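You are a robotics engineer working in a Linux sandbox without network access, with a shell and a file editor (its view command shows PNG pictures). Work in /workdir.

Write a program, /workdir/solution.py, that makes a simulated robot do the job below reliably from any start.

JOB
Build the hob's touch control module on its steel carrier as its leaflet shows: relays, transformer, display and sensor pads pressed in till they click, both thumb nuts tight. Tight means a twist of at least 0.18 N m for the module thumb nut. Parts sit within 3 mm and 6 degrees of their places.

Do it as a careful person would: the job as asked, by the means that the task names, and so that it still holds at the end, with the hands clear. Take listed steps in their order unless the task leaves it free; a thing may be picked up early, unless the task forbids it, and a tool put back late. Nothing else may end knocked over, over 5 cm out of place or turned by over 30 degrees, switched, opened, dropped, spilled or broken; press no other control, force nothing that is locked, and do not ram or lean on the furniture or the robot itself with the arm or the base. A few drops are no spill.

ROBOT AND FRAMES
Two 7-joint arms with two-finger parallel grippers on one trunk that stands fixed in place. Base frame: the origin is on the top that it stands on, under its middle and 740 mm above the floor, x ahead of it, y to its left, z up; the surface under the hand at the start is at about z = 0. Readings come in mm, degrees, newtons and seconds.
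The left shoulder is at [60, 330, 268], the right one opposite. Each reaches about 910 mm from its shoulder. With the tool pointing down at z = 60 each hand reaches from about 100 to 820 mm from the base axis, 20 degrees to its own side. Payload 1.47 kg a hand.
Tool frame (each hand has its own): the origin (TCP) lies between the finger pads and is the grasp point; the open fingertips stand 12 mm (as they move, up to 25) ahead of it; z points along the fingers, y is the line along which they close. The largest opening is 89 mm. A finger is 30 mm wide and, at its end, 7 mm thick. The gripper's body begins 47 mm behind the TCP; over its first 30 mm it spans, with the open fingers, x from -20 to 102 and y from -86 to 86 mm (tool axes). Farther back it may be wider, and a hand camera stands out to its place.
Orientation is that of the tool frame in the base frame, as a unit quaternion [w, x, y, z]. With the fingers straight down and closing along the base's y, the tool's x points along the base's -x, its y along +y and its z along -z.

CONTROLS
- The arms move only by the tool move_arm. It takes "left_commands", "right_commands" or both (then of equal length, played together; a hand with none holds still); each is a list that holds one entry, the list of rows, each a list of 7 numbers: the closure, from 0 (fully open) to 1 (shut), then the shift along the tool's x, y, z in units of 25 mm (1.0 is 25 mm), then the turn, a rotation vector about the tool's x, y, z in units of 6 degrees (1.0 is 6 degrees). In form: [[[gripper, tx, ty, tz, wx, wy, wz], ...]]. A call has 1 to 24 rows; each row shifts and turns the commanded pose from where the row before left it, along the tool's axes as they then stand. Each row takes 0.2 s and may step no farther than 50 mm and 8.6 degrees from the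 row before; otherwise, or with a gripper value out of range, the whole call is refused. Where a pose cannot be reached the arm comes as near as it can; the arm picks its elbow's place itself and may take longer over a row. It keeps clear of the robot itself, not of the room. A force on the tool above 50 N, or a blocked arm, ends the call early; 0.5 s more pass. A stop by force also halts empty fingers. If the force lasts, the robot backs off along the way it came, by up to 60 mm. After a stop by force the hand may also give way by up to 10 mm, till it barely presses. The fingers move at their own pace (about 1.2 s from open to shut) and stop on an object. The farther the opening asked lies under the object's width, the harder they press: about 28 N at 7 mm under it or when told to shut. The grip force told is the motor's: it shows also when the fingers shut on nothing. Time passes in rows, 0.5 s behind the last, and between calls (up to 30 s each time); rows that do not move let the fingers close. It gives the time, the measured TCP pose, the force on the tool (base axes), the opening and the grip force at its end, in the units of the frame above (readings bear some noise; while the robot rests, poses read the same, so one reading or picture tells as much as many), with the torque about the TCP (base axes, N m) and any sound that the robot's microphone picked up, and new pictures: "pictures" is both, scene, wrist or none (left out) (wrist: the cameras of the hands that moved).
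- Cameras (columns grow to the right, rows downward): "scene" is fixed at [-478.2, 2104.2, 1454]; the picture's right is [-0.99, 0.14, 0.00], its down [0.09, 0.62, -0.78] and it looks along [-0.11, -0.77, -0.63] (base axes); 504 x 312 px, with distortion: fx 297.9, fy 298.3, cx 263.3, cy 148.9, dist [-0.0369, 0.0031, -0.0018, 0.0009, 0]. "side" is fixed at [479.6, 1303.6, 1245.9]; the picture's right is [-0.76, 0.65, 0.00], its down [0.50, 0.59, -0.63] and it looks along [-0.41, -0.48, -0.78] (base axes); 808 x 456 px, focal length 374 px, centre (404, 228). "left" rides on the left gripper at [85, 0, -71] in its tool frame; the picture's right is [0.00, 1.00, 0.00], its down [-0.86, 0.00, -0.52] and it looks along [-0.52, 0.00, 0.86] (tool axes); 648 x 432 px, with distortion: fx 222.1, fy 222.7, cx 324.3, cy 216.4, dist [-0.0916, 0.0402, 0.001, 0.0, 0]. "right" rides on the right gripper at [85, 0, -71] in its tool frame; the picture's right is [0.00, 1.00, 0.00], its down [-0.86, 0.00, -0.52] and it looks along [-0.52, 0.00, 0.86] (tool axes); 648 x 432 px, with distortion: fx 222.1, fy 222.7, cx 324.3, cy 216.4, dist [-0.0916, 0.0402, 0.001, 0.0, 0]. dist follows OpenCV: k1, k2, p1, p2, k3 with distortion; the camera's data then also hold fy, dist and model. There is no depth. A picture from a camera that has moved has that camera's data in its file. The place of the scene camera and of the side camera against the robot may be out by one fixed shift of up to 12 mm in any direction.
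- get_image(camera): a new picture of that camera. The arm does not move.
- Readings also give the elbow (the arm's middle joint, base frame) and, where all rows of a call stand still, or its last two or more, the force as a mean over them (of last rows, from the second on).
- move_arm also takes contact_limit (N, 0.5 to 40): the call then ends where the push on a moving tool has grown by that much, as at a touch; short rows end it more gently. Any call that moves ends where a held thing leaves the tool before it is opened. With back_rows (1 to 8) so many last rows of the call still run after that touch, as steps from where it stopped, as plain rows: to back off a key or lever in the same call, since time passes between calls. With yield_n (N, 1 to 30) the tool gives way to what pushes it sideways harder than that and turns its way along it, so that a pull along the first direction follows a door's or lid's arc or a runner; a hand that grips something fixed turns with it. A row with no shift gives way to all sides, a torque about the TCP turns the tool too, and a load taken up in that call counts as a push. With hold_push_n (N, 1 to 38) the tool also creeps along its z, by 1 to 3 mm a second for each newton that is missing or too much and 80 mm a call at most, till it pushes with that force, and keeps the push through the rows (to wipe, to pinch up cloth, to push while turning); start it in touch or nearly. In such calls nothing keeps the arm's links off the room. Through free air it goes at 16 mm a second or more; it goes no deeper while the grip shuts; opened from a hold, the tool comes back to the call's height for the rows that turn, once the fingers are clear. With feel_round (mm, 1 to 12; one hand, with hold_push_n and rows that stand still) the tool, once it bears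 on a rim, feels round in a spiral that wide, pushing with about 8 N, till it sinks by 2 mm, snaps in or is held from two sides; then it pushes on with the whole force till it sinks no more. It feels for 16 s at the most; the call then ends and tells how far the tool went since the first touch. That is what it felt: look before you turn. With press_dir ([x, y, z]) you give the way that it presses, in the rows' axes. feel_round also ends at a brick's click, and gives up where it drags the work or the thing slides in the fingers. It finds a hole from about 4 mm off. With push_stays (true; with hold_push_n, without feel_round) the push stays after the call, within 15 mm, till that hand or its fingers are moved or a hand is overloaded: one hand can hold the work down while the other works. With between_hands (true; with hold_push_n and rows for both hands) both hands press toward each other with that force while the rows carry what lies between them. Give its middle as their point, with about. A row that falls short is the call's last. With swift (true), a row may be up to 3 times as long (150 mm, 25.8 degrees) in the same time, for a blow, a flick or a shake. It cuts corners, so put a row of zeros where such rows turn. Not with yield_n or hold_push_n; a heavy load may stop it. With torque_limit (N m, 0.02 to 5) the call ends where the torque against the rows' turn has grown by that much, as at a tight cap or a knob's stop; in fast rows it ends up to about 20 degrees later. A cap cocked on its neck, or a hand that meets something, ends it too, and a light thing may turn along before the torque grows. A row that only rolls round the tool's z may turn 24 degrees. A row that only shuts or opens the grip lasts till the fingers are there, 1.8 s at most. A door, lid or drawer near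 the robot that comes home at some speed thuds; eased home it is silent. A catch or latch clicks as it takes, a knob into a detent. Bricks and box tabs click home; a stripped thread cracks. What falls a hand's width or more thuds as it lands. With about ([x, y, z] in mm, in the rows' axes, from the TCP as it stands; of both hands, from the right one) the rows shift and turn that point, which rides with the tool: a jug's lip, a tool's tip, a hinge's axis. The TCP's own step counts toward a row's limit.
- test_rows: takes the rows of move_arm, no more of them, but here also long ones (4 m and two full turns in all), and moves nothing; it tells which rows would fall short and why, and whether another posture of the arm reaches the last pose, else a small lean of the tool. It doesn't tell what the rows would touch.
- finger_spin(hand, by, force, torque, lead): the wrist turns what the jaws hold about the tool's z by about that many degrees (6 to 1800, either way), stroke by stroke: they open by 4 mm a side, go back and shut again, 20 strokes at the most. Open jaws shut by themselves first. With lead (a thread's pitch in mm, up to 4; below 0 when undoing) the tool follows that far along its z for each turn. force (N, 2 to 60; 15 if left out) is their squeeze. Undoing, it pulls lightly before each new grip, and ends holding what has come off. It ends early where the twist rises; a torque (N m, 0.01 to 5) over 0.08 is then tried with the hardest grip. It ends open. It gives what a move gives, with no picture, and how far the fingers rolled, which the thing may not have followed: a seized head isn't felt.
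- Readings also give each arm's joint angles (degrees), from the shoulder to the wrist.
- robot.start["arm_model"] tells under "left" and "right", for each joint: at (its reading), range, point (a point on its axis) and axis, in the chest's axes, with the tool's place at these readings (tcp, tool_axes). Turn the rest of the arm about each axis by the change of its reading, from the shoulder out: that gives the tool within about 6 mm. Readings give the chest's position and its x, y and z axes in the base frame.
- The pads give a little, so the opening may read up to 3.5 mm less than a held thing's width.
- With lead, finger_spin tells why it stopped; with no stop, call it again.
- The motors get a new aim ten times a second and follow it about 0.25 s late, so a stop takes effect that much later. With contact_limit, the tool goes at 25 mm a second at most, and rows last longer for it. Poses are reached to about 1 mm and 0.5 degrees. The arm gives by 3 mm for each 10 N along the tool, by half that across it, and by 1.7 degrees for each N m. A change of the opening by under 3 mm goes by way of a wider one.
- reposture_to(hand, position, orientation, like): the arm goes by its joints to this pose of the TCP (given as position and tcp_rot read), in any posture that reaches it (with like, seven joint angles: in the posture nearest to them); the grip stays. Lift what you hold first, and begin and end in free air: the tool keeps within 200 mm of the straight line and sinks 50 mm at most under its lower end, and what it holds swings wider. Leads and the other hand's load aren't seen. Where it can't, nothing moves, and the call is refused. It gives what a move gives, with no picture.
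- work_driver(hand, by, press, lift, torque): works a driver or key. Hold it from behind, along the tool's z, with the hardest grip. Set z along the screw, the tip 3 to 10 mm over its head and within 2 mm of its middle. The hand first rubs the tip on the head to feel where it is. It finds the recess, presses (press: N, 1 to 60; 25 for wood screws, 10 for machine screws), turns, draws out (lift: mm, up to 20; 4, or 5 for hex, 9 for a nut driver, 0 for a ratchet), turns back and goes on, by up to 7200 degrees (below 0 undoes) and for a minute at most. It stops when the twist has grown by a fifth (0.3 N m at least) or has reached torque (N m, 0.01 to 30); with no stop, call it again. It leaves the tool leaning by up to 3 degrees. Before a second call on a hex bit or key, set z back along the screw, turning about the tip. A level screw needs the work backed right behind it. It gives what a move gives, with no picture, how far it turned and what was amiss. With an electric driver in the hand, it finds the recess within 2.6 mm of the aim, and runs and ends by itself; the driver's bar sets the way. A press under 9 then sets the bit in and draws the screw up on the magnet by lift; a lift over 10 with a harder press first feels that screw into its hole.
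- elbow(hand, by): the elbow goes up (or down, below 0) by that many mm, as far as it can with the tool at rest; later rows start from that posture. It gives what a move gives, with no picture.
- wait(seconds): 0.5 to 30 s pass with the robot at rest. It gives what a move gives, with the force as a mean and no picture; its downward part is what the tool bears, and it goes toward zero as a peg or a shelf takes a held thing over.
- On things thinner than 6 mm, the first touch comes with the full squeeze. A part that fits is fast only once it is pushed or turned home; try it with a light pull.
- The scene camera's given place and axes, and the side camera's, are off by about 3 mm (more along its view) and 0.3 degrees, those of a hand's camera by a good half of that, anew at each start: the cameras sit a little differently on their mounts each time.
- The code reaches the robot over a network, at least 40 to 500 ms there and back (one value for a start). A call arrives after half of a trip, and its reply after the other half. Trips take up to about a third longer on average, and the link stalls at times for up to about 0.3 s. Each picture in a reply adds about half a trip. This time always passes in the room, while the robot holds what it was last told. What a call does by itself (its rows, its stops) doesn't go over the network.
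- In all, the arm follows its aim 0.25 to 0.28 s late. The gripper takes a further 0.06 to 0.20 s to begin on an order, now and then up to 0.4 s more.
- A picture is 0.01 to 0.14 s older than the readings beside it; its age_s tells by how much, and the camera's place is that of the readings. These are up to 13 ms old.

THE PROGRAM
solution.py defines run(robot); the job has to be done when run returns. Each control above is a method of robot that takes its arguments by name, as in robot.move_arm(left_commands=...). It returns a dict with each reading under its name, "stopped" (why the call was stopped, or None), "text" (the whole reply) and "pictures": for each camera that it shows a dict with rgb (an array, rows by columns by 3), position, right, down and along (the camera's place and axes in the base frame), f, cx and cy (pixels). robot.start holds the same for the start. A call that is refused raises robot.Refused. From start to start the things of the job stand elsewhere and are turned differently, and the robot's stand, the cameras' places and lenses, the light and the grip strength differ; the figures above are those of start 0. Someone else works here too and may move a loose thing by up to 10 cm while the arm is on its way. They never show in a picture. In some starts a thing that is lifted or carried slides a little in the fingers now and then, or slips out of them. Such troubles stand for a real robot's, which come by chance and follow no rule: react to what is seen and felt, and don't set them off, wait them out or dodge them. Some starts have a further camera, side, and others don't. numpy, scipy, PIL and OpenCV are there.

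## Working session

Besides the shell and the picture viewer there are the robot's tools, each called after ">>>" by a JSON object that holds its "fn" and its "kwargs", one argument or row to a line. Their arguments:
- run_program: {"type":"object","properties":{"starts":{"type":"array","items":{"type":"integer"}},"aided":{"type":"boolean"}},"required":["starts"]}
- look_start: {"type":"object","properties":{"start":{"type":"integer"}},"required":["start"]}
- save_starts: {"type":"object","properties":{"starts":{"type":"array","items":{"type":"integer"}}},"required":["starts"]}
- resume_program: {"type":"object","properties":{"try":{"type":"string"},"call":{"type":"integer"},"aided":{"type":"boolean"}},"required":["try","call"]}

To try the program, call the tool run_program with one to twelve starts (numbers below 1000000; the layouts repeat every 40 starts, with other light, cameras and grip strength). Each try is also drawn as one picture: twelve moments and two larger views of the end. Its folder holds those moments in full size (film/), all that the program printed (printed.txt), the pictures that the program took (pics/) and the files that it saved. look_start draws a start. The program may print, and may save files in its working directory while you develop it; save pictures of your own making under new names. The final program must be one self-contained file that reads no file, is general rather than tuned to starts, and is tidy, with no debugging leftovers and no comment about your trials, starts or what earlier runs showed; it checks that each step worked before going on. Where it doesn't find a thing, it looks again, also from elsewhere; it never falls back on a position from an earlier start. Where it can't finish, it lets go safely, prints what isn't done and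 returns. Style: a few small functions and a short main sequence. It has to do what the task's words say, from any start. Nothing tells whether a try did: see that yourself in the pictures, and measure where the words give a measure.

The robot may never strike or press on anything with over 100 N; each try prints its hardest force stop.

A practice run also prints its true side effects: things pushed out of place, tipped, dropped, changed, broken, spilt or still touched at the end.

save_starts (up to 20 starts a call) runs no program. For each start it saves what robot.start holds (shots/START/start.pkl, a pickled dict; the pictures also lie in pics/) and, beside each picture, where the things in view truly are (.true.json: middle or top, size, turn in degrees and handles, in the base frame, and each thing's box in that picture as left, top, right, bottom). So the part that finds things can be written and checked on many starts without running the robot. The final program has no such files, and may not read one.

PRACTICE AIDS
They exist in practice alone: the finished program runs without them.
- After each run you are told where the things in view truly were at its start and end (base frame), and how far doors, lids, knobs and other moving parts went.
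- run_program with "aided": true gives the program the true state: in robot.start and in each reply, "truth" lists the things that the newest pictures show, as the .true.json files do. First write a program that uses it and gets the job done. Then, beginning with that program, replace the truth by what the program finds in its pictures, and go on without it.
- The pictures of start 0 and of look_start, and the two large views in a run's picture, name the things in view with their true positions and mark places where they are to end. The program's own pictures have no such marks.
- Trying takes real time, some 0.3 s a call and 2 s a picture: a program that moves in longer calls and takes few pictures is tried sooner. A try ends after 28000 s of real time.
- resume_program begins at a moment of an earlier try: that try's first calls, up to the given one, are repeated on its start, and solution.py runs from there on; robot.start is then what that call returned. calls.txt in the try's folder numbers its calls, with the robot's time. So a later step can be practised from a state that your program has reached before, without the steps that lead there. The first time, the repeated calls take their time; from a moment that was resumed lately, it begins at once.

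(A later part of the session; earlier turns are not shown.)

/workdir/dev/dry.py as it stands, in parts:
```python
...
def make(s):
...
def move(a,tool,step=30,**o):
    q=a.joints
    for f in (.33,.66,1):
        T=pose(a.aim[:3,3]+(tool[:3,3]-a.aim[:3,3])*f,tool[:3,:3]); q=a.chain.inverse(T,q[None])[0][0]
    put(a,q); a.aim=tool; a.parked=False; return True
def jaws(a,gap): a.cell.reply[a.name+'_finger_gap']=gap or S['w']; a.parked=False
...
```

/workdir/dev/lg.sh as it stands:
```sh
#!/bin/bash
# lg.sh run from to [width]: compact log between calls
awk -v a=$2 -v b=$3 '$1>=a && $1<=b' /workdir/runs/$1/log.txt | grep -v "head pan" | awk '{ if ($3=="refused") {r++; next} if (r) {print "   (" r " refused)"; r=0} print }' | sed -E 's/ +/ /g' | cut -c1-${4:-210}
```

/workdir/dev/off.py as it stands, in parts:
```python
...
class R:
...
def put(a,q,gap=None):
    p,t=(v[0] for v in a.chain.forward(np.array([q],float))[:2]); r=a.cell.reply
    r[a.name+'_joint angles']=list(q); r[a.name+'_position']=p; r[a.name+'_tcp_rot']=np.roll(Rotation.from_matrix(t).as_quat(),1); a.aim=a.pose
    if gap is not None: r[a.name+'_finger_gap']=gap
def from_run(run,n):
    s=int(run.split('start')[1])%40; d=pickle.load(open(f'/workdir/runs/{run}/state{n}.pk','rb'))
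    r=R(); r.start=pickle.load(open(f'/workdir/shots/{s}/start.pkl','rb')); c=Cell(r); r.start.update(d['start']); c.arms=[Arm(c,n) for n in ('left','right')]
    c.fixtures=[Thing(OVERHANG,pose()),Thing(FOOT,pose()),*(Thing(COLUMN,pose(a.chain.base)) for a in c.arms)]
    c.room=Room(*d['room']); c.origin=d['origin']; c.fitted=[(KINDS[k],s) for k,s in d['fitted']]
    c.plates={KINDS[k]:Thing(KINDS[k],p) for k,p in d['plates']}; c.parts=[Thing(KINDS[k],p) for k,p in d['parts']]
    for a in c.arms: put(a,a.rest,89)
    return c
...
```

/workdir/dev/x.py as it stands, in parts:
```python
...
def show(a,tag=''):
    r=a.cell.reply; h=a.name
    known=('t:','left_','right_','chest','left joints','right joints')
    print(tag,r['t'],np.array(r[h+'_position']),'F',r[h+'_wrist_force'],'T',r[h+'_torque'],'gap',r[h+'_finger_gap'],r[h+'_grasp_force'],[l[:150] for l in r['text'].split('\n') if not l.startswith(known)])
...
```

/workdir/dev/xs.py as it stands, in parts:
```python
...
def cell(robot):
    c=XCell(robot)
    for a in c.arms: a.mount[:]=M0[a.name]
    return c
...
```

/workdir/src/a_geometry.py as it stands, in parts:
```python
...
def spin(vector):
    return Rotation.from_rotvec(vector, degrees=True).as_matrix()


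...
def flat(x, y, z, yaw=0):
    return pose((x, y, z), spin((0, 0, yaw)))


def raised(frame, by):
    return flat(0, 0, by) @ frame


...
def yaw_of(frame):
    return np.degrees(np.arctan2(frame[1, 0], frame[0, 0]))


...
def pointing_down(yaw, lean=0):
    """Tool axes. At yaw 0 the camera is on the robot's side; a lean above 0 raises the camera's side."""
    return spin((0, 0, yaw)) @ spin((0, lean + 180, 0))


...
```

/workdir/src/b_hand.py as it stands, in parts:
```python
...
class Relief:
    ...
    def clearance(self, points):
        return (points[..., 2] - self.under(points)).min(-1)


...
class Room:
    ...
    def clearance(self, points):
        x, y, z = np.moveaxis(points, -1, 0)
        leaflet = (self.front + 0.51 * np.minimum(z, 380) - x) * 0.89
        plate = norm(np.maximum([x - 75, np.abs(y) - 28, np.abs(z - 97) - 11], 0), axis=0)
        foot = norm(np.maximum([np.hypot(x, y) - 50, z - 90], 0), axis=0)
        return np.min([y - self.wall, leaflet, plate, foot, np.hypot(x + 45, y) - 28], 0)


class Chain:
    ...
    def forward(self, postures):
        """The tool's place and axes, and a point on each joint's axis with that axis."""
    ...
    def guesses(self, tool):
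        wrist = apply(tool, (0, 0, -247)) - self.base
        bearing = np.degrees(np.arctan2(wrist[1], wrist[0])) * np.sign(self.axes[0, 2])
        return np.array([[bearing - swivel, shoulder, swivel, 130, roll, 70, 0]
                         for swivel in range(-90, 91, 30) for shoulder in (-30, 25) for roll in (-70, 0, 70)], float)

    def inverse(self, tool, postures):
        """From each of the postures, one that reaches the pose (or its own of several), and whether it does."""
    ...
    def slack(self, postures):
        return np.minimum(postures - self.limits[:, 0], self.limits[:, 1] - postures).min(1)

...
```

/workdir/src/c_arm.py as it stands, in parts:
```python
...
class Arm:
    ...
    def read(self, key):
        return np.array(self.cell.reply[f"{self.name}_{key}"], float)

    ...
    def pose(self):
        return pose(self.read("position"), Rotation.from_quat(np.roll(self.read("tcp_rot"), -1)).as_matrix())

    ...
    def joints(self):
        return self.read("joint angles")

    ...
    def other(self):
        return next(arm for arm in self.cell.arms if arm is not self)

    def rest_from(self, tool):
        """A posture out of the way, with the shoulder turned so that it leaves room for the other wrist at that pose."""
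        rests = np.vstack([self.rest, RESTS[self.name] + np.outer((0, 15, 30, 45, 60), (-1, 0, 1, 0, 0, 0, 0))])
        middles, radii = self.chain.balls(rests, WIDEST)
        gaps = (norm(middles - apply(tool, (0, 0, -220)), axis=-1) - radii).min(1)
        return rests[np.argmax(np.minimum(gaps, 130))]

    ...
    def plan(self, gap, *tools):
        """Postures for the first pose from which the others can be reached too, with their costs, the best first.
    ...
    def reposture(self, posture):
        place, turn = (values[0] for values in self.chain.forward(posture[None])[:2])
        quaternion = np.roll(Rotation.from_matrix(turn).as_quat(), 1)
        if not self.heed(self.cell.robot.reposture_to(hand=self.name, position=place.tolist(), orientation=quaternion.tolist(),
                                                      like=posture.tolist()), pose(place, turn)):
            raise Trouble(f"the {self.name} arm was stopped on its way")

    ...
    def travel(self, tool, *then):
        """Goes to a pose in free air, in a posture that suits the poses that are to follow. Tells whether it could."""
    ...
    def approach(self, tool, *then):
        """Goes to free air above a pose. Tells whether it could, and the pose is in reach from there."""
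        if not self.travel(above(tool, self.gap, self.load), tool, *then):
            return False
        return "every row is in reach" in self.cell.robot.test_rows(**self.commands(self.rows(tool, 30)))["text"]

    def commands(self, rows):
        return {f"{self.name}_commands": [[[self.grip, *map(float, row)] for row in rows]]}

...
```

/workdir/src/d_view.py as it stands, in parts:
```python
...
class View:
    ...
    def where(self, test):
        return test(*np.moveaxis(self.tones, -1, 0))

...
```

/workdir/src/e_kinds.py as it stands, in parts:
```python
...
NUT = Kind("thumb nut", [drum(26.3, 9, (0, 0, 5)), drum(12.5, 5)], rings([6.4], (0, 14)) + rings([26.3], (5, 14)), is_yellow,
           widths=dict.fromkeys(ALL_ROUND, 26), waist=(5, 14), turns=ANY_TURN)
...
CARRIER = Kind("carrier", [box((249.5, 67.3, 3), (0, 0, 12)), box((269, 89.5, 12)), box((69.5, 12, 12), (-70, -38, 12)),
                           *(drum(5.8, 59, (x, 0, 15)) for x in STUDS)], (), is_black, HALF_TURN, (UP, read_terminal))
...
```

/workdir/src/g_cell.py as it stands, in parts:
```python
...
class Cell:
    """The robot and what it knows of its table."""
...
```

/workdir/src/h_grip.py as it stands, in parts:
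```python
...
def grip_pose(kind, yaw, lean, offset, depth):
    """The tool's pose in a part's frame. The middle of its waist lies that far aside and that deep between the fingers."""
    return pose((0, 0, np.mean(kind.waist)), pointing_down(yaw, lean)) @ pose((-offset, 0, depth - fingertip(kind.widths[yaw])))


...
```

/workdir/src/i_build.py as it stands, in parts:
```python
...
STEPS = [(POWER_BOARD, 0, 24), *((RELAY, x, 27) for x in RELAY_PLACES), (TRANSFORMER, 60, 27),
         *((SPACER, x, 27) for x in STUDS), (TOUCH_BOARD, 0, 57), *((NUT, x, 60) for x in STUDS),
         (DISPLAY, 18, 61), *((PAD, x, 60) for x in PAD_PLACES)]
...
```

```bash
cd /workdir/dev; export OMP_NUM_THREADS=1 OPENBLAS_NUM_THREADS=1; sed -n 1,58p ../src/b_hand.py; cat > /tmp/t2.py <<'E'
from dry import *
for s,x0 in ((4,104),(9,104),(37,-104),(29,-104)):
    c=make(s); c.fitted=[(CARRIER,pose())]+[(k,flat(x,0,z)) for k,x,z in STEPS[:9]]
    for a in c.arms: put(a,a.rest,89)
    seat=flat(x0,0,60); grip=grip_pose(NUT,0,0,0,4)
    print('layout',s,(c.origin@seat)[:3,3])
    for a in c.arms:
        print(' ',a.name,a.chain.limits.T.round().tolist())
        for yaw in range(0,360,30):
            T=c.origin@seat@flat(0,0,0,yaw)@grip
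            q,ok=a.chain.inverse(T,np.vstack([a.chain.guesses(T)])); q=(q[ok]+180)%360-180
            if not len(q): print('   ',round(yaw_of(T)),'none'); continue
            room,body=a.clearance(q,37,a.other.rest_from(T)); sl=a.chain.slack(q)
            g=(sl>4)&(room>0)
            if not g.any(): i=sl.argmax(); print('   ',round(yaw_of(T)),'bad',room[i].round(),body[i].round(),sl[i].round(),q[i].round()); continue
            i=np.where(g,body,-999).argmax(); print('   ',round(yaw_of(T)),'room',room[i].round(),'body',body[i].round(),'slack',sl[i].round(),q[i].round())
E
PYTHONPATH=. python /tmp/t2.py
```

```text
# ---------------------------------------------------------------- the hand and the table

WIDEST, LEAST_WRIST_BEND = 89, 18
CAMERA = pose((85, 0, -71), spin((0, -31.13, 0)) @ spin((0, 0, 90)))


def fingertip(gap):
    """How far the fingertips stand ahead of the TCP."""
    return np.sqrt(55 ** 2 - ((gap - 16) / 2) ** 2) - 29.7


def finger_solids(gap):
    end = fingertip(gap)
    pieces = ((31, 7, 18, 18), (32, 13, 30, 47), (36, 40, 37, 75))
    return [box((40, 120 + gap * .6, 35), (0, 0, -82))] + [
        box((wide, thick, long), (0, side * (gap + thick) / 2, end - back))
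        for wide, thick, long, back in pieces for side in (-1, 1)]


@lru_cache
def hand_points(gap, step):
    body = [box((40, 30, 40), (88, 0, -104)), box((76, 104, 95), (0, 0, -155)), box((24, 36, 38), (-44, 0, -121)),
            box((80, 80, 130), (0, 0, -285))]
    return np.vstack([skin(solid, step) for solid in finger_solids(gap)] + [skin(solid, 2 * step) for solid in body])


class Relief:
    """The height of whatever stands on the table, on a grid."""
    CORNER, CELL, SHAPE = np.array([-200, -900]), 1.5, (640, 1200)

    def __init__(self, things, margin):
        self.heights = np.zeros(self.SHAPE, np.float32)
        solids = [apply(thing.pose, solid) for thing in things for solid in thing.solids]
        for solid in sorted(solids, key=lambda corners: corners[:, 2].max()):
            rim = cv2.convexHull(np.round(self.cells(solid)).astype(np.int32))
            cv2.fillConvexPoly(self.heights, rim[..., ::-1].copy(), float(solid[:, 2].max()))
        size = 2 * round(margin / self.CELL) + 1
        self.heights = cv2.dilate(self.heights, cv2.getStructuringElement(cv2.MORPH_ELLIPSE, (size, size)))

    def cells(self, points):
        return (points[..., :2] - self.CORNER) / self.CELL

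    def under(self, points):
        cells = np.clip(np.round(self.cells(points)).astype(int), 0, np.array(self.SHAPE) - 1)
        return self.heights[cells[..., 0], cells[..., 1]]

    def clearance(self, points):
        return (points[..., 2] - self.under(points)).min(-1)


@dataclass
class Room:
    """The wall on the right and the foot of the leaflet, which leans back; also the trunk's pole and the plate that juts from it."""
    wall: float
    front: float

    def clearance(self, points):
        x, y, z = np.moveaxis(points, -1, 0)Traceback (most recent call last):
  File "/tmp/t2.py", line 1, in <module>
    from dry import *
  File "/workdir/dev/dry.py", line 3, in <module>
    from off import *
  File "/workdir/dev/off.py", line 3, in <module>
    from x import *
  File "/workdir/dev/x.py", line 4, in <module>
    exec(compile(open(_f).read(),_f,'exec'),globals())
    ~~~~^^^^^^^^^^^^^^^^^^^^^^^^^^^^^^^^^^^^^^^^^^^^^^
  File "/workdir/src/a_geometry.py", line 11, in <module>
    import cv2
ModuleNotFoundError: No module named 'cv2'
```

```bash
cd /workdir/dev; export OMP_NUM_THREADS=1 OPENBLAS_NUM_THREADS=1; echo $PYTHONPATH; PYTHONPATH=.:$PYTHONPATH python /tmp/t2.py
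```

```text
layout 4 [ 179. -269.   60.]
  left [[-175.0, -116.0, -175.0, -3.0, -175.0, 18.0, -175.0], [175.0, 118.0, 175.0, 181.0, 175.0, 178.0, 175.0]]
    90 room 167.0 body 9.0 slack 15.0 [-147.  -61. -110.   87.  -59.   74. -160.]
    120 room 158.0 body 6.0 slack 27.0 [-148.  -63. -109.   87.  -61.   75. -130.]
    150 room 163.0 body 10.0 slack 31.0 [-144.  -55. -118.   87.  -51.   69. -103.]
    180 room 155.0 body -23.0 slack 32.0 [-143.  -53. -122.   88.  -47.   67.  -75.]
    -150 room 154.0 body -43.0 slack 33.0 [-142.  -52. -122.   88.  -47.   67.  -45.]
    -120 room 160.0 body -15.0 slack 50.0 [ 37.  54.  60.  88. -49.  68. -14.]
    -90 room 100.0 body 9.0 slack 41.0 [ 49.  42.  39.  89. -30.  59.   6.]
    -60 room 76.0 body 6.0 slack 38.0 [ 56.  39.  29.  90. -21.  56.  31.]
    -30 room 91.0 body 10.0 slack 40.0 [ 52.  41.  35.  90. -27.  58.  64.]
    0 room 154.0 body 10.0 slack 49.0 [ 38.  52.  58.  88. -47.  67. 105.]
    30 room 85.0 body 10.0 slack 39.0 [ 53.  40.  33.  90. -25.  57. 123.]
    60 room 116.0 body 10.0 slack 16.0 [ 45.  45.  45.  89. -35.  61. 159.]
  right [[-175.0, -116.0, -175.0, -3.0, -175.0, 18.0, -175.0], [175.0, 118.0, 175.0, 181.0, 175.0, 178.0, 175.0]]
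    90 bad 167.0 -39.0 -167.0 [  27.  -90.   -0. -170.   -0.   80.  -63.]
    120 bad 158.0 -39.0 -167.0 [  28.  -90.   -2. -170.   -2.   80.  -92.]
    150 bad 180.0 -39.0 -167.0 [  28.  -90.   -2. -170.   -2.   80. -122.]
    180 bad 202.0 -25.0 -59.0 [-111.   27.  151.  166.  160.  -41.   58.]
    -150 bad 179.0 -44.0 -167.0 [  31.  -90.   -9. -170.   -9.   80. -178.]
    -120 bad 161.0 -26.0 -59.0 [ -15.  -28.   29.  166. -160.  -41.  -64.]
    -90 bad 181.0 -39.0 -167.0 [  27.  -90.    1. -170.    1.   80.  117.]
    -60 bad 181.0 -39.0 -167.0 [  27.  -90.   -1. -170.   -1.   80.   88.]
    -30 bad 181.0 -39.0 -167.0 [  27.  -90.    0. -170.    0.   80.   57.]
    0 bad 180.0 -39.0 -167.0 [  26.  -90.    2. -170.    2.   80.   26.]
    30 bad 181.0 -39.0 -167.0 [  27.  -90.   -0. -170.   -0.   80.   -3.]
    60 bad 181.0 -39.0 -167.0 [  28.  -90.   -2. -170.   -2.   80.  -32.]
layout 9 [ 51. 200.  60.]
  left [[-175.0, -116.0, -175.0, -3.0, -175.0, 18.0, -175.0], [175.0, 118.0, 175.0, 181.0, 175.0, 178.0, 175.0]]
    0 bad 106.0 -41.0 -167.0 [  93.  -93.    2. -170.    2.   83.   93.]
    30 bad 114.0 -41.0 -167.0 [  93.  -93.    2. -170.    2.   83.  123.]
    60 bad 86.0 -27.0 -59.0 [-126.   28. -153.  166. -161.  -41.  -56.]
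    90 bad 52.0 -73.0 -74.0 [172. -50. -49. 171. 136. -56.  74.]
    120 bad 55.0 -28.0 -59.0 [135. -28. -28. 166. 160. -41.  65.]
    150 bad 107.0 -41.0 -167.0 [  94.  -93.   -1. -170.   -1.   83. -116.]
    180 bad 106.0 -41.0 -167.0 [  94.  -93.   -1. -170.   -1.   83.  -86.]
    -150 bad 99.0 -37.0 -167.0 [ -86.   93. -180. -170.    0.   83.  -56.]
    -120 bad 76.0 -41.0 -167.0 [  94.  -93.   -1. -170.   -1.   83.  -25.]
    -90 bad 78.0 -41.0 -167.0 [  94.  -93.    0. -170.    0.   83.    4.]
    -60 bad 89.0 -41.0 -167.0 [  94.  -93.   -1. -170.   -1.   83.   35.]
    -30 bad 107.0 -36.0 -167.0 [ -87.   93. -178. -170.    2.   83.   63.]
  right [[-175.0, -116.0, -175.0, -3.0, -175.0, 18.0, -175.0], [175.0, 118.0, 175.0, 181.0, 175.0, 178.0, 175.0]]
    0 room 69.0 body 3.0 slack 30.0 [ 55.  27.  39. 112. -22.  48. 106.]
    30 room 71.0 body 6.0 slack 31.0 [ 54.  27.  40. 112. -23.  49.  77.]
    60 room 82.0 body -27.0 slack 33.0 [ 45.  32.  51. 112. -32.  51.  52.]
    90 room 91.0 body -46.0 slack 40.0 [ 36.  41.  64. 110. -44.  58.  30.]
    120 room 37.0 body -16.0 slack 34.0 [-137.  -33. -126.  111.  -34.   52.   -6.]
    150 room 82.0 body 6.0 slack 33.0 [ 45.  32.  51. 112. -32.  51. -38.]
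    180 room 30.0 body 3.0 slack 31.0 [-144.  -41. -117.  110.  -44.   57.  -60.]
    -150 room 37.0 body 6.0 slack 34.0 [-137.  -33. -127.  111.  -34.   52.  -96.]
    -120 room 26.0 body 6.0 slack 26.0 [-149.  -49. -108.  109.  -53.   64. -115.]
    -90 room 71.0 body 6.0 slack 12.0 [  55.   27.   40.  112.  -23.   49. -163.]
    -60 room 41.0 body 6.0 slack 16.0 [ 71.  23.  21. 113. -11.  46. 159.]
    -30 room 79.0 body 6.0 slack 32.0 [ 49.  29.  46. 112. -27.  50. 140.]
layout 37 [170.61 246.33  60.  ]
  left [[-175.0, -116.0, -175.0, -3.0, -175.0, 18.0, -175.0], [175.0, 118.0, 175.0, 181.0, 175.0, 178.0, 175.0]]
    103 bad 138.0 -18.0 -59.0 [  -7.  -27.   31.  165. -159.  -41.  -72.]
    133 bad 106.0 -36.0 -62.0 [ -22.  -33.   41.  166. -150.  -44.  -56.]
    163 bad 176.0 -27.0 -58.0 [ 77. -26. -28. 164. 161. -40.  49.]
    -167 bad 180.0 -32.0 -60.0 [ 86. -29. -34. 165. 156. -42.  87.]
    -137 bad 145.0 -36.0 -168.0 [  36.  -86.    3. -171.    3.   77. -102.]
    -107 bad 136.0 -36.0 -168.0 [  38.  -86.   -2. -171.   -2.   77.  -69.]
    -77 bad 158.0 -36.0 -168.0 [  37.  -86.   -0. -171.   -0.   77.  -40.]
    -47 bad 178.0 -36.0 -168.0 [  37.  -86.   -1. -171.   -1.   77.  -10.]
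    -17 bad 176.0 -36.0 -168.0 [  37.  -86.   -0. -171.   -0.   77.   20.]
    13 bad 182.0 -36.0 -168.0 [  37.  -86.   -1. -171.   -1.   77.   51.]
    43 bad 194.0 -36.0 -168.0 [  37.  -86.   -1. -171.   -1.   77.   81.]
    73 bad 196.0 -36.0 -168.0 [  38.  -86.   -1. -171.   -1.   77.  111.]
  right [[-175.0, -116.0, -175.0, -3.0, -175.0, 18.0, -175.0], [175.0, 118.0, 175.0, 181.0, 175.0, 178.0, 175.0]]
    103 room 147.0 body -2.0 slack 37.0 [ 50.  36.  35.  97. -25.  55.  -8.]
    133 room 10.0 body -36.0 slack 41.0 [-62. -42. 132.  96.  36.  59. -76.]
    163 room 33.0 body -27.0 slack 34.0 [-141.  -43. -130.   96.  -38.   59.  -61.]
    -167 room 30.0 body 13.0 slack 37.0 [ 109.   37.  -36.   97.   25.   55. -130.]
    -137 room 145.0 body 11.0 slack 52.0 [  30.   56.   69.   94.  -56.   70. -112.]
    -107 room 15.0 body 13.0 slack 9.0 [116.  41. -46.  96.  33.  58. 166.]
    -77 room 56.0 body 14.0 slack 28.0 [ 96.  33. -20.  98.  14.  52. 147.]
    -47 room 138.0 body 14.0 slack 36.0 [ 54.  35.  31.  97. -21.  54. 139.]
    -17 room 4.0 body 14.0 slack 42.0 [120.  44. -52.  96.  39.  60.  72.]
    13 room 17.0 body 14.0 slack 39.0 [115.  40. -44.  96.  32.  57.  46.]
    43 room 149.0 body 11.0 slack 38.0 [ 45.  39.  42.  97. -31.  56.  55.]
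    73 room 30.0 body 13.0 slack 31.0 [-144.  -46. -124.   95.  -43.   62.   32.]
layout 29 [ 49.57 190.13  60.  ]
  left [[-175.0, -116.0, -175.0, -3.0, -175.0, 18.0, -175.0], [175.0, 118.0, 175.0, 181.0, 175.0, 178.0, 175.0]]
    -174 bad 99.0 -35.0 -168.0 [  94.  -85.    1. -171.    1.   76.  -80.]
    -144 bad 82.0 -29.0 -168.0 [ -87.   85. -177. -171.    3.   76.  -51.]
    -114 bad 66.0 -35.0 -168.0 [  94.  -85.    0. -171.    0.   76.  -20.]
    -84 bad 71.0 -35.0 -168.0 [  94.  -85.    1. -171.    1.   76.   10.]
    -54 bad 86.0 -35.0 -168.0 [  94.  -85.    0. -171.    0.   76.   40.]
    -24 bad 97.0 -35.0 -168.0 [  93.  -85.    2. -171.    2.   76.   69.]
    6 bad 99.0 -35.0 -168.0 [  96.  -85.   -3. -171.   -3.   76.  102.]
    36 bad 86.0 -22.0 -60.0 [  44.  -29.   36.  165. -155.  -42.  -87.]
    66 bad 76.0 -27.0 -58.0 [  54.  -25.   29.  164. -161.  -40.  -48.]
    96 bad 36.0 -52.0 -64.0 [159. -36. -44. 167. 146. -46.  63.]
    126 bad 47.0 -22.0 -58.0 [137. -26. -31. 164. 160. -40.  71.]
    156 bad 97.0 -35.0 -168.0 [  94.  -85.    1. -171.    1.   76. -110.]
  right [[-175.0, -116.0, -175.0, -3.0, -175.0, 18.0, -175.0], [175.0, 118.0, 175.0, 181.0, 175.0, 178.0, 175.0]]
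    -174 room 29.0 body 12.0 slack 29.0 [-146.  -40. -115.  113.  -44.   57.  -66.]
    -144 room 30.0 body 16.0 slack 31.0 [-144.  -38. -117.  113.  -41.   55.  -97.]
    -114 room 42.0 body 16.0 slack 31.0 [-132.  -28. -134.  114.  -27.   49. -137.]
    -84 room 40.0 body 16.0 slack 10.0 [-134.  -29. -131.  114.  -29.   50. -165.]
    -54 room 40.0 body 16.0 slack 22.0 [ 70.  21.  22. 115. -11.  45. 153.]
    -24 room 72.0 body 14.0 slack 32.0 [ 46.  29.  49. 114. -29.  50. 135.]
    6 room 69.0 body 12.0 slack 30.0 [ 51.  26.  43. 115. -24.  48. 102.]
    36 room 71.0 body 14.0 slack 31.0 [ 47.  28.  48. 114. -28.  49.  74.]
    66 room 74.0 body -27.0 slack 33.0 [ 43.  31.  53. 114. -32.  51.  47.]
    96 room 87.0 body -35.0 slack 43.0 [ 31.  45.  70. 112. -50.  61.  28.]
    126 room 34.0 body 0.0 slack 34.0 [-140.  -33. -124.  114.  -35.   52.  -11.]
    156 room 73.0 body 14.0 slack 32.0 [ 44.  30.  51. 114. -30.  50. -44.]
```

```bash
cd /workdir; cp -r src backup/src_ctx8; cat > solution.py <<'E'
exec(open('/workdir/dev/x.py').read())
import re
def limit(a,tool,toward):
    """how many mm toward the column the tool may go at that pose"""
    way=np.r_[toward[:2]-tool[:2,3],0]; way/=norm(way)
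    rows=a.rows(pose(-8*way)@tool,200)[:-1]; n=len(rows)
    rows+= [np.r_[tool[:3,:3].T@way*2/25,0,0,0]]*20
    t=a.cell.robot.test_rows(**a.commands(rows))['text']
    m=re.search(r'row (\d+)',t)
    return (int(m.group(1))-n)*2-8 if m and 'every row' not in t else 99, t
def run(robot):
    c=Cell(robot); L,R=c.arms; first=True
    for yaw in (60,0,-60,120):
        tool=pose((179,-269,95),pointing_down(0)); tool=pose((179,-269,95),spin((0,0,yaw-yaw_of(tool)))@tool[:3,:3])
        L.jaws(25)
        ok=L.travel(raised(tool,60),tool)
        print('yaw',yaw,ok,L.joints,R.joints,np.ravel(L.clearance(L.joints[None],25,R.joints)).round())
        if not ok: continue
        for z in (60,20,0,-10,-35):
            d,t=limit(L,raised(tool,z),R.chain.base); print('  z',95+z,'limit',d, t[:400] if first else ''); first=False
        if yaw==60:
            L.jaws(40); print('  gap40',limit(L,tool,R.chain.base)[0]); L.jaws(25)
            rest=R.rest.copy()
            for dq in ((0,0,0,0,0,0,0),(15,0,0,0,0,0,0),(-15,0,0,0,0,0,0),(-30,0,0,0,0,0,0),(0,15,0,0,0,0,0),(0,-15,0,0,0,0,0)):
                try: R.reposture(rest+dq)
                except Exception as e: print('  refused',dq); continue
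                print('  other',R.joints.round(),limit(L,tool,R.chain.base)[0],np.ravel(L.clearance(L.chain.inverse(tool,L.joints[None])[0],25,R.joints)).round())
            R.reposture(rest)
E
```

```text
(no output)
```

>>> {"fn": "run_program", "kwargs": {
  "starts": [4],
  "aided": true
}}

```text
start 4: the program ran to its end; ended at 41 s after 48 calls; force stops 0; side effects: none; picture: runs/046_start4/film.png
truly, at the start (base frame, mm): module carrier middle [179.0, -165.0, 37.0], turned -90.0 degrees; brown power board middle [206.0, 171.0, 28.0], turned -104.0 degrees; green touch board middle [312.0, 145.0, 29.0], turned -104.0 degrees; white spacer middle [292.0, -234.0, 15.0], turned -147.0 degrees; white spacer middle [11.0, -415.0, 15.0], turned -111.0 degrees; blue relay middle [297.0, -555.0, 19.0], turned 140.0 degrees; blue relay middle [40.0, -534.0, 10.0], turned -73.0 degrees; blue relay middle [99.0, -532.0, 8.0], turned -175.0 degrees; blue relay middle [146.0, -476.0, 19.0], turned -78.0 degrees; small transformer middle [351.0, -294.0, 12.0], turned -178.0 degrees; digit display middle [311.0, -634.0, 7.0], turned 116.0 degrees; sensor pad middle [41.0, -629.0, 8.0], turned -49.0 degrees; sensor pad middle [377.0, -242.0, 8.0], turned 56.0 degrees; sensor pad middle [100.0, -657.0, 8.0], turned 80.0 degrees; module thumb nut middle [354.0, -195.0, 7.0], turned -100.0 degrees; leaflet middle [525.0, -140.0, 133.0], turned -90.0 degrees
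truly, at the end (base frame, mm): module carrier middle [179.0, -165.0, 37.0], turned -90.0 degrees; brown power board middle [206.0, 171.0, 28.0], turned -104.0 degrees; green touch board middle [312.0, 145.0, 29.0], turned -104.0 degrees; white spacer middle [292.0, -234.0, 15.0], turned -147.0 degrees; blue relay middle [297.0, -555.0, 19.0], turned 140.0 degrees; small transformer middle [351.0, -294.0, 12.0], turned -178.0 degrees; digit display middle [311.0, -634.0, 7.0], turned 116.0 degrees; sensor pad middle [377.0, -242.0, 8.0], turned 56.0 degrees; module thumb nut middle [354.0, -195.0, 7.0], turned -100.0 degrees; kit board with a blue mat middle [234.0, -460.0, 11.0], turned -90.0 degrees; leaflet middle [525.0, -140.0, 133.0], turned -90.0 degrees
yaw 60 True [ 67.8  31.7  14.2  86.5  -8.2  62.9 143.6] [ 33.6  -5.1 -23.6  50.2  -0.1  90.    0.1] [42.  8.]
  z 155 limit 99 every row is in reach
  z 115 limit 99 
  z 95 limit 14 
  z 85 limit 14 
  z 60 limit 12 
  gap40 14
  other [ 34.  -5. -24.  50.   0.  90.   0.] 14 [43. 10.]
  other [ 39.  -5. -16.  50.   2.  90.  -1.] 14 [43.  7.]
  other [ 24.  -4. -29.  49.  -0.  91.   0.] 14 [43. -3.]
  other [  5.  -5. -25.  50.   0.  90.   0.] 14 [ 43. -31.]
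  other [ 34.  11. -24.  49.  -0.  91.   0.] 14 [43. -6.]
  other [ 32. -19. -24.  50.   2.  90.  -1.] 14 [43.  9.]
yaw 0 True [66.9 31.8 15.3 86.7 -9.1 62.8 84.3] [ 31.5  -5.  -21.8  50.3   0.2  89.8   0. ] [44.  8.]
  z 155 limit 99 
  z 115 limit 99 
  z 95 limit 12 
  z 85 limit 12 
  z 60 limit 14 
yaw -60 True [ 65.1  32.   17.8  86.7 -10.7  63.   25.1] [ 31.5  -5.  -21.8  50.3   0.2  89.8   0. ] [48.  4.]
  z 155 limit 99 
  z 115 limit 99 
  z 95 limit 4 
  z 85 limit 4 
  z 60 limit 4 
yaw 120 True [  48.6   37.6   40.7   85.8  -25.7   66.4 -146.4] [ 31.5  -5.  -21.8  50.3   0.2  89.8   0. ] [94.  4.]
  z 155 limit 99 
  z 115 limit 99 
  z 95 limit 4 
  z 85 limit 4 
  z 60 limit 4
```

```bash
cd /workdir/dev; export OMP_NUM_THREADS=1 OPENBLAS_NUM_THREADS=1; ls ../runs/045_start4/film; ./lg.sh 045_start4 640 670 250; cat > /tmp/t2.py <<'E'
from off import *
c=from_run('045_start4',10); L,R=c.arms; c.retries=1
tool=pose((179.7,-268.8,90.8),pointing_down(0)); tool=pose(tool[:3,3],spin((0,0,59.7-yaw_of(tool)))@tool[:3,:3])
tools=[tool@flat(0,0,0,r) for r in (0,30,60,90)]
for cost,q in L.plan(25,raised(tool,25),*tools)[:8]:
    print(round(cost,2),q.round(),np.ravel(L.clearance(q[None],25,R.rest_from(tool))).round(), L.chain.forward(q[None])[2][0,3].round())
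E
PYTHONPATH=.:$PYTHONPATH python /tmp/t2.py
```

```text
00_0s.png
01_51s.png
02_109s.png
03_188s.png
04_293s.png
05_460s.png
06_709s.png
07_927s.png
08_1145s.png
09_1342s.png
10_1657s.png
11_1937s.png
 640 1177.9 < line_up ([179.8 -59.5 62.3 180. 89.5], 47.00, 0) cpu 0.6
 640 1177.9 > push_home right [179.8 -59.5 62.3 180. 89.5] 47.00
 641 1179.2 . move_arm right {'contact_limit': 3} [179.2, -58.9, 108.4] F [-0.3, -0.6, -0.5] T [-0.05, -0.03, -0.04] gap 14.4 ["stopped in row 3 (right hand): the force on the tool changed by as much as was asked; the commanded pose now lies on the r
 642 1188.9 . move_arm right {'hold_push_n': 6, 'feel_round': 4} [179.1, -60.9, 62.1] F [0.1, 0.1, 1.1] T [0.06, 0.02, -0.01] gap 14.4 ['the right tool went since the first touch: [-0.3, -1.3, -0.2]', 'stopped in row 4 (right hand): it sank and bears
 642 1188.9 < push_home True cpu 0.0
 646 1193.1 let_go spacer [179. -61.2 41.8] tilt 1 yaw -120.6 | TRUE white spacer [179.0, -62.0, 42.0] tilt 0 yaw -19.0 off 0.8
 646 1193.1 < install None cpu 28.4
 646 1193.1 === DONE 7 spacer real 2192 cpu 226
 647 1194.5 > install spacer [104. 0. 27. 0. 0.]
 647 1194.5 > examine [ 291.3 -234.1 17.3]
 667 1232.3 < sharpen (spacer [ 291.7 -234.1 15.1] tilt 0 yaw 89.0 | TRUE white spacer [292.0, -234.0, 15.0] tilt 0 yaw -147.0 off 0.3, 0.83, 0.96) cpu 0.4
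 667 1232.3 marks [None, None] views [651, 661, 666]
 667 1232.3 < examine spacer [ 291.7 -234.1 15.1] tilt 0 yaw 89.0 | TRUE white spacer [292.0, -234.0, 15.0] tilt 0 yaw -147.0 off 0.3 cpu 5.9
 667 1232.3 > take left spacer [ 291.7 -234.1 15.1] tilt 0 yaw 89.0 | TRUE white spacer [292.0, -234.0, 15.0] tilt 0 yaw -147.0 off 0.3 [ 0. 0. 36.3 180. 90. ] 15
4.07 [ 70.  34.  11.  89.  -8.  57. 143.] [38.  9.] [122. 133. 483.]
4.16 [ 66.  34.  16.  89. -11.  58. 145.] [48.  9.] [132. 135. 481.]
4.21 [ 64.  35.  18.  89. -12.  58. 146.] [51.  9.] [135. 136. 480.]
4.42 [ 58.  36.  27.  89. -18.  59. 149.] [68.  9.] [152. 138. 476.]
4.51 [ 56.  37.  30.  89. -20.  59. 151.] [75.  9.] [159. 139. 474.]
4.58 [ 54.  38.  32.  89. -22.  60. 151.] [80.  9.] [163. 140. 473.]
4.77 [ 52.  38.  34.  89. -24.  60. 152.] [85.  9.] [168. 141. 471.]
5.14 [ 74.  34.   6.  89.  -4.  57. 141.] [28.  9.] [112. 131. 483.]
```

View /workdir/runs/045_start4/film.png

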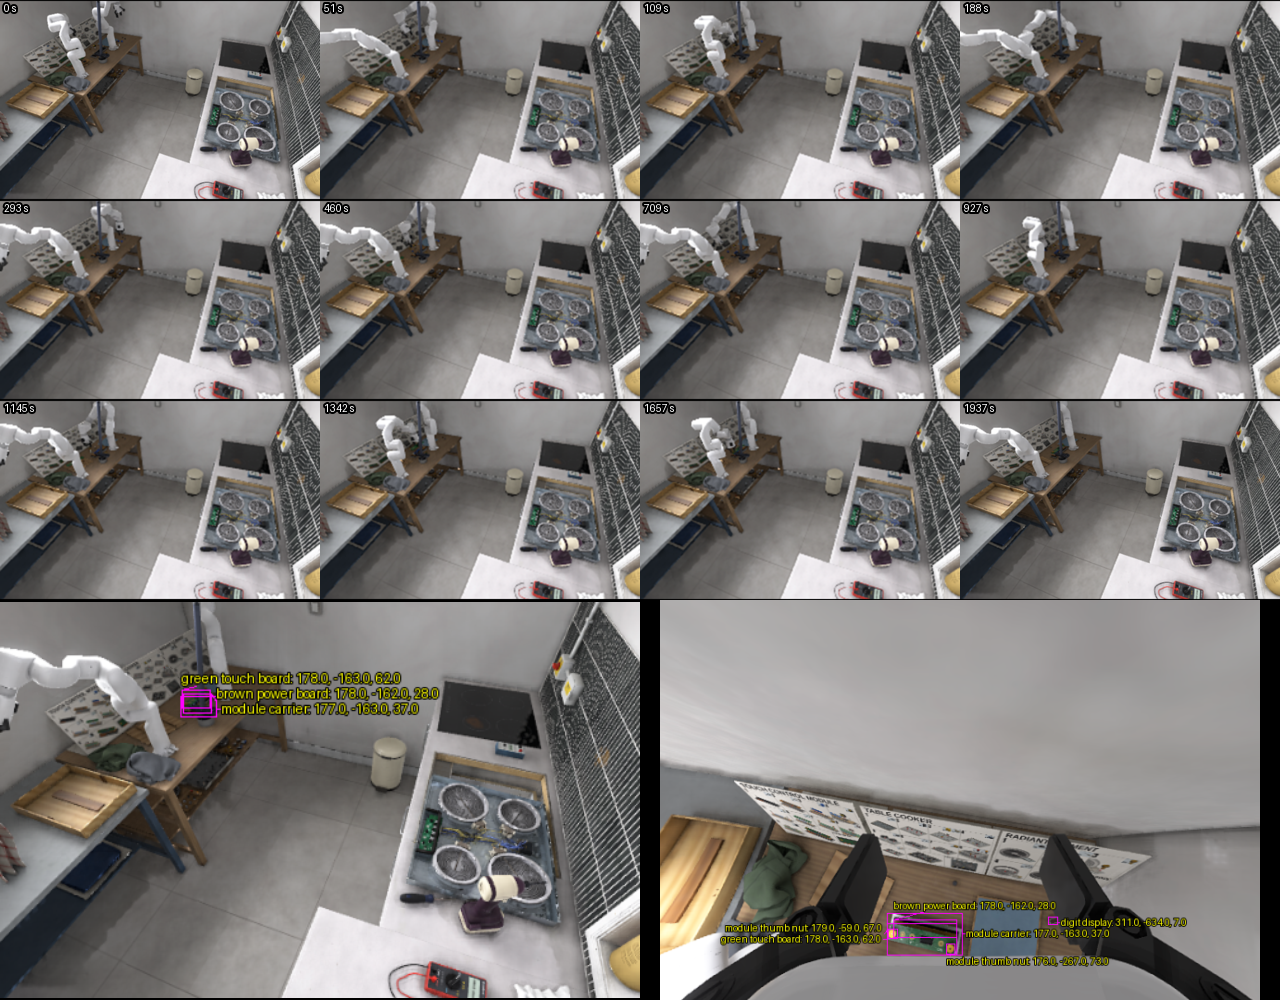

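```bash
cd /workdir; cat > solution.py <<'E'
exec(open('/workdir/dev/x.py').read())
import re
def limit(a,tool,toward):
    way=np.r_[toward[:2]-tool[:2,3],0]; way/=norm(way)
    rows=a.rows(pose(-8*way)@tool,200)[:-1]; n=len(rows)
    rows+= [np.r_[tool[:3,:3].T@way*2/25,0,0,0]]*20
    t=a.cell.robot.test_rows(**a.commands(rows))['text']
    m=re.search(r'row (\d+)',t)
    return (int(m.group(1))-n)*2-8 if m and 'every row' not in t else 99, t
def at(p,yaw):
    tool=pose(p,pointing_down(0)); return pose(p,spin((0,0,yaw-yaw_of(tool)))@tool[:3,:3])
def run(robot):
    c=Cell(robot); L,R=c.arms
    L.jaws(25)
    tool=at((179,-269,95),60); ok=L.travel(raised(tool,60),tool)
    for yaw in range(60,-100,-15):
        L.move(at((179,-269,155),yaw)); print('yaw',yaw,[limit(L,at((179,-269,z),yaw),R.chain.base)[0] for z in (105,100,95,90)],L.joints.round())
    print(limit(L,at((179,-269,95),-90),R.chain.base)[1])
    for p,yaw,by in (((179,-269,99.5),60,90),((176,-267.2,99.5),60,90),((176,-267.2,99.5),60,45),((179,-269,99.5),75,90),((179,-269,99.5),45,45)):
        L.jaws(25); L.move(raised(L.aim,40)); L.move(raised(at(p,yaw),40)); L.move(at(p,yaw),10); show(L,'at'); print(L.joints)
        c.reply=robot.finger_spin(hand='left',by=by,force=15,torque=.25,lead=1); L.aim=L.pose; show(L,f'spin {by}'); print(yaw_of(L.pose),L.joints)
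E
```

```text
(no output)
```

>>> {"fn": "run_program", "kwargs": {
  "starts": [4],
  "aided": true
}}

```text
start 4: the program ran to its end; ended at 74 s after 85 calls; force stops 0; side effects: none; picture: runs/047_start4/film.png
truly, at the start (base frame, mm): module carrier middle [179.0, -165.0, 37.0], turned -90.0 degrees; brown power board middle [206.0, 171.0, 28.0], turned -104.0 degrees; green touch board middle [312.0, 145.0, 29.0], turned -104.0 degrees; white spacer middle [292.0, -234.0, 15.0], turned -147.0 degrees; white spacer middle [11.0, -415.0, 15.0], turned -111.0 degrees; blue relay middle [297.0, -555.0, 19.0], turned 140.0 degrees; blue relay middle [40.0, -534.0, 10.0], turned -73.0 degrees; blue relay middle [99.0, -532.0, 8.0], turned -175.0 degrees; blue relay middle [146.0, -476.0, 19.0], turned -78.0 degrees; small transformer middle [351.0, -294.0, 12.0], turned -178.0 degrees; digit display middle [311.0, -634.0, 7.0], turned 116.0 degrees; sensor pad middle [41.0, -629.0, 8.0], turned -49.0 degrees; sensor pad middle [377.0, -242.0, 8.0], turned 56.0 degrees; sensor pad middle [100.0, -657.0, 8.0], turned 80.0 degrees; module thumb nut middle [354.0, -195.0, 7.0], turned -100.0 degrees; leaflet middle [525.0, -140.0, 133.0], turned -90.0 degrees
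truly, at the end (base frame, mm): module carrier middle [179.0, -165.0, 37.0], turned -90.0 degrees; brown power board middle [206.0, 171.0, 28.0], turned -104.0 degrees; green touch board middle [312.0, 145.0, 29.0], turned -104.0 degrees; white spacer middle [292.0, -234.0, 15.0], turned -147.0 degrees; blue relay middle [297.0, -555.0, 19.0], turned 140.0 degrees; small transformer middle [351.0, -294.0, 12.0], turned -178.0 degrees; digit display middle [311.0, -634.0, 7.0], turned 116.0 degrees; sensor pad middle [377.0, -242.0, 8.0], turned 56.0 degrees; module thumb nut middle [354.0, -195.0, 7.0], turned -100.0 degrees; kit board with a blue mat middle [234.0, -460.0, 11.0], turned -90.0 degrees; leaflet middle [525.0, -140.0, 133.0], turned -90.0 degrees; ribbed kit board middle [264.0, 157.0, 12.0], turned -104.0 degrees
. 101.]
yaw 0 [12, 12, 12, 12] [ 60.  33.  24.  87. -14.  64.  87.]
yaw -15 [22, 22, 22, 22] [ 58.  33.  27.  87. -16.  64.  73.]
yaw -30 [14, 14, 14, 14] [ 56.  34.  29.  87. -18.  64.  59.]
yaw -45 [6, 6, 6, 6] [ 55.  35.  32.  87. -19.  64.  45.]
yaw -60 [4, 4, 4, 4] [ 54.  35.  33.  87. -20.  64.  38.]
yaw -75 [2, 2, 2, 2] [ 54.  35.  33.  87. -20.  64.  38.]
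yaw -90 [2, 2, 2, 2] [ 54.  35.  33.  87. -20.  64.  38.]
left hand would fall short: row 6, 7, 8, 9, 10, 11, 12, 13, 14, 15, 16, 17, 18, 19, 20, 21 (row 6: the arm would meet the robot's body; short by 3.0 mm and 0.0 degrees; no clear posture reaches the last pose from here)
at 36.4 [ 178.6 -269.3   99.4] F [-0.1, -0.8, -0.7] T [0.0, 0.01, -0.02] gap 24.8 0.1 []
[ 80.4  34.8  -2.1  90.    1.7  55.4 175. ]
spin 90 39.0 [ 178.6 -269.3   99.4] F [0.3, -0.5, 0.1] T [0.01, 0.02, 0.03] gap 0.0 22.1 ['fingers rolled: 0.0', 'strokes: 0', 'stopped: the jaws are shut, and hold nothing']
97.2936162459373 [ 80.4  34.8  -2.1  90.    1.7  55.4 175. ]
at 46.0 [ 175.8 -266.5  100.4] F [0.1, 0.0, -0.7] T [0.0, -0.01, -0.03] gap 24.5 0.0 []
[ 75.9  33.9   3.9  91.6  -3.1  54.4 141.1]
spin 90 48.4 [ 175.8 -266.5  100.4] F [-0.3, -0.4, 1.3] T [0.01, 0.02, 0.02] gap 0.0 22.9 ['fingers rolled: 0.0', 'strokes: 0', 'stopped: the jaws are shut, and hold nothing']
60.10074088338639 [ 75.9  33.9   3.9  91.6  -3.1  54.4 141.1]
at 54.5 [ 175.6 -267.3   98.2] F [0.0, -0.2, 0.5] T [0.01, -0.01, -0.01] gap 24.8 0.0 []
[ 75.8  34.3   4.1  91.2  -2.7  54.6 140.7]
spin 45 56.9 [ 175.5 -267.2   99.3] F [-0.4, 0.7, -0.8] T [0.03, 0.01, -0.03] gap 0.0 22.9 ['fingers rolled: 0.0', 'strokes: 0', 'stopped: the jaws are shut, and hold nothing']
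60.001505184191295 [ 75.8  34.3   4.1  91.1  -2.7  54.7 140.7]
at 62.5 [ 178.2 -269.5   99.1] F [0.3, -0.7, -0.2] T [0.01, -0.05, -0.01] gap 24.9 0.1 []
[ 77.6  34.8   1.5  90.2  -1.   55.1 154.4]
spin 90 64.9 [ 178.2 -269.5   99.1] F [-0.1, 0.3, -0.1] T [0.01, -0.02, 0.01] gap 0.0 22.6 ['fingers rolled: 0.0', 'strokes: 0', 'stopped: the jaws are shut, and hold nothing']
74.88561737882733 [ 77.6  34.8   1.5  90.2  -1.   55.1 154.4]
at 70.9 [ 179.1 -269.    99.4] F [-0.5, 0.4, -0.7] T [-0.02, -0.02, 0.01] gap 24.8 0.0 []
[ 73.6  34.8   6.4  90.3  -4.5  55.2 126.6]
spin 45 73.6 [ 179.1 -269.    99.4] F [-0.2, 0.6, 0.3] T [0.04, -0.01, 0.01] gap 0.0 22.4 ['fingers rolled: 0.0', 'strokes: 0', 'stopped: the jaws are shut, and hold nothing']
45.02826581301161 [ 73.6  34.8   6.4  90.3  -4.5  55.2 126.6]
```

```bash
cd /workdir; head -8 runs/047_start4/printed.txt; cat > solution.py <<'E'
exec(open('/workdir/dev/x.py').read())
def at(p,yaw):
    tool=pose(p,pointing_down(0)); return pose(p,spin((0,0,yaw-yaw_of(tool)))@tool[:3,:3])
def run(robot):
    c=Cell(robot); L,R=c.arms
    L.jaws(25)
    tool=at((179,-269,95),60); ok=L.travel(raised(tool,60),tool)
    for yaw in range(60,-70,-15):
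        L.move(at((179,-269,155),yaw)); show(L,f'yaw {yaw}')
    for p,yaw,by in (((179,-269,94),60,90),((179,-269,94),30,60),((176,-267.2,94),60,90),((176,-267.2,94),60,45),((176,-267.2,94),30,45)):
        L.jaws(25); L.move(raised(L.aim,40)); L.move(raised(at(p,10),40)); L.move(raised(at(p,yaw),40)); L.move(at(p,yaw),10); show(L,'at'); print(L.joints)
        c.reply=robot.finger_spin(hand='left',by=by,force=15,torque=.25,lead=1); L.aim=L.pose; show(L,f'spin {by}'); print(yaw_of(L.pose),L.joints)
E
```

```text
yaw 60 [14, 14, 14, 14] [ 68.  32.  14.  87.  -8.  63. 144.]
yaw 45 [10, 10, 10, 10] [ 66.  32.  17.  87. -10.  63. 130.]
yaw 30 [12, 12, 12, 12] [ 64.  32.  19.  87. -11.  63. 116.]
yaw 15 [10, 10, 10, 10] [ 62.  33.  22.  87. -13.  63. 101.]
yaw 0 [12, 12, 12, 12] [ 60.  33.  24.  87. -14.  64.  87.]
yaw -15 [22, 22, 22, 22] [ 58.  33.  27.  87. -16.  64.  73.]
yaw -30 [14, 14, 14, 14] [ 56.  34.  29.  87. -18.  64.  59.]
yaw -45 [6, 6, 6, 6] [ 55.  35.  32.  87. -19.  64.  45.]
```

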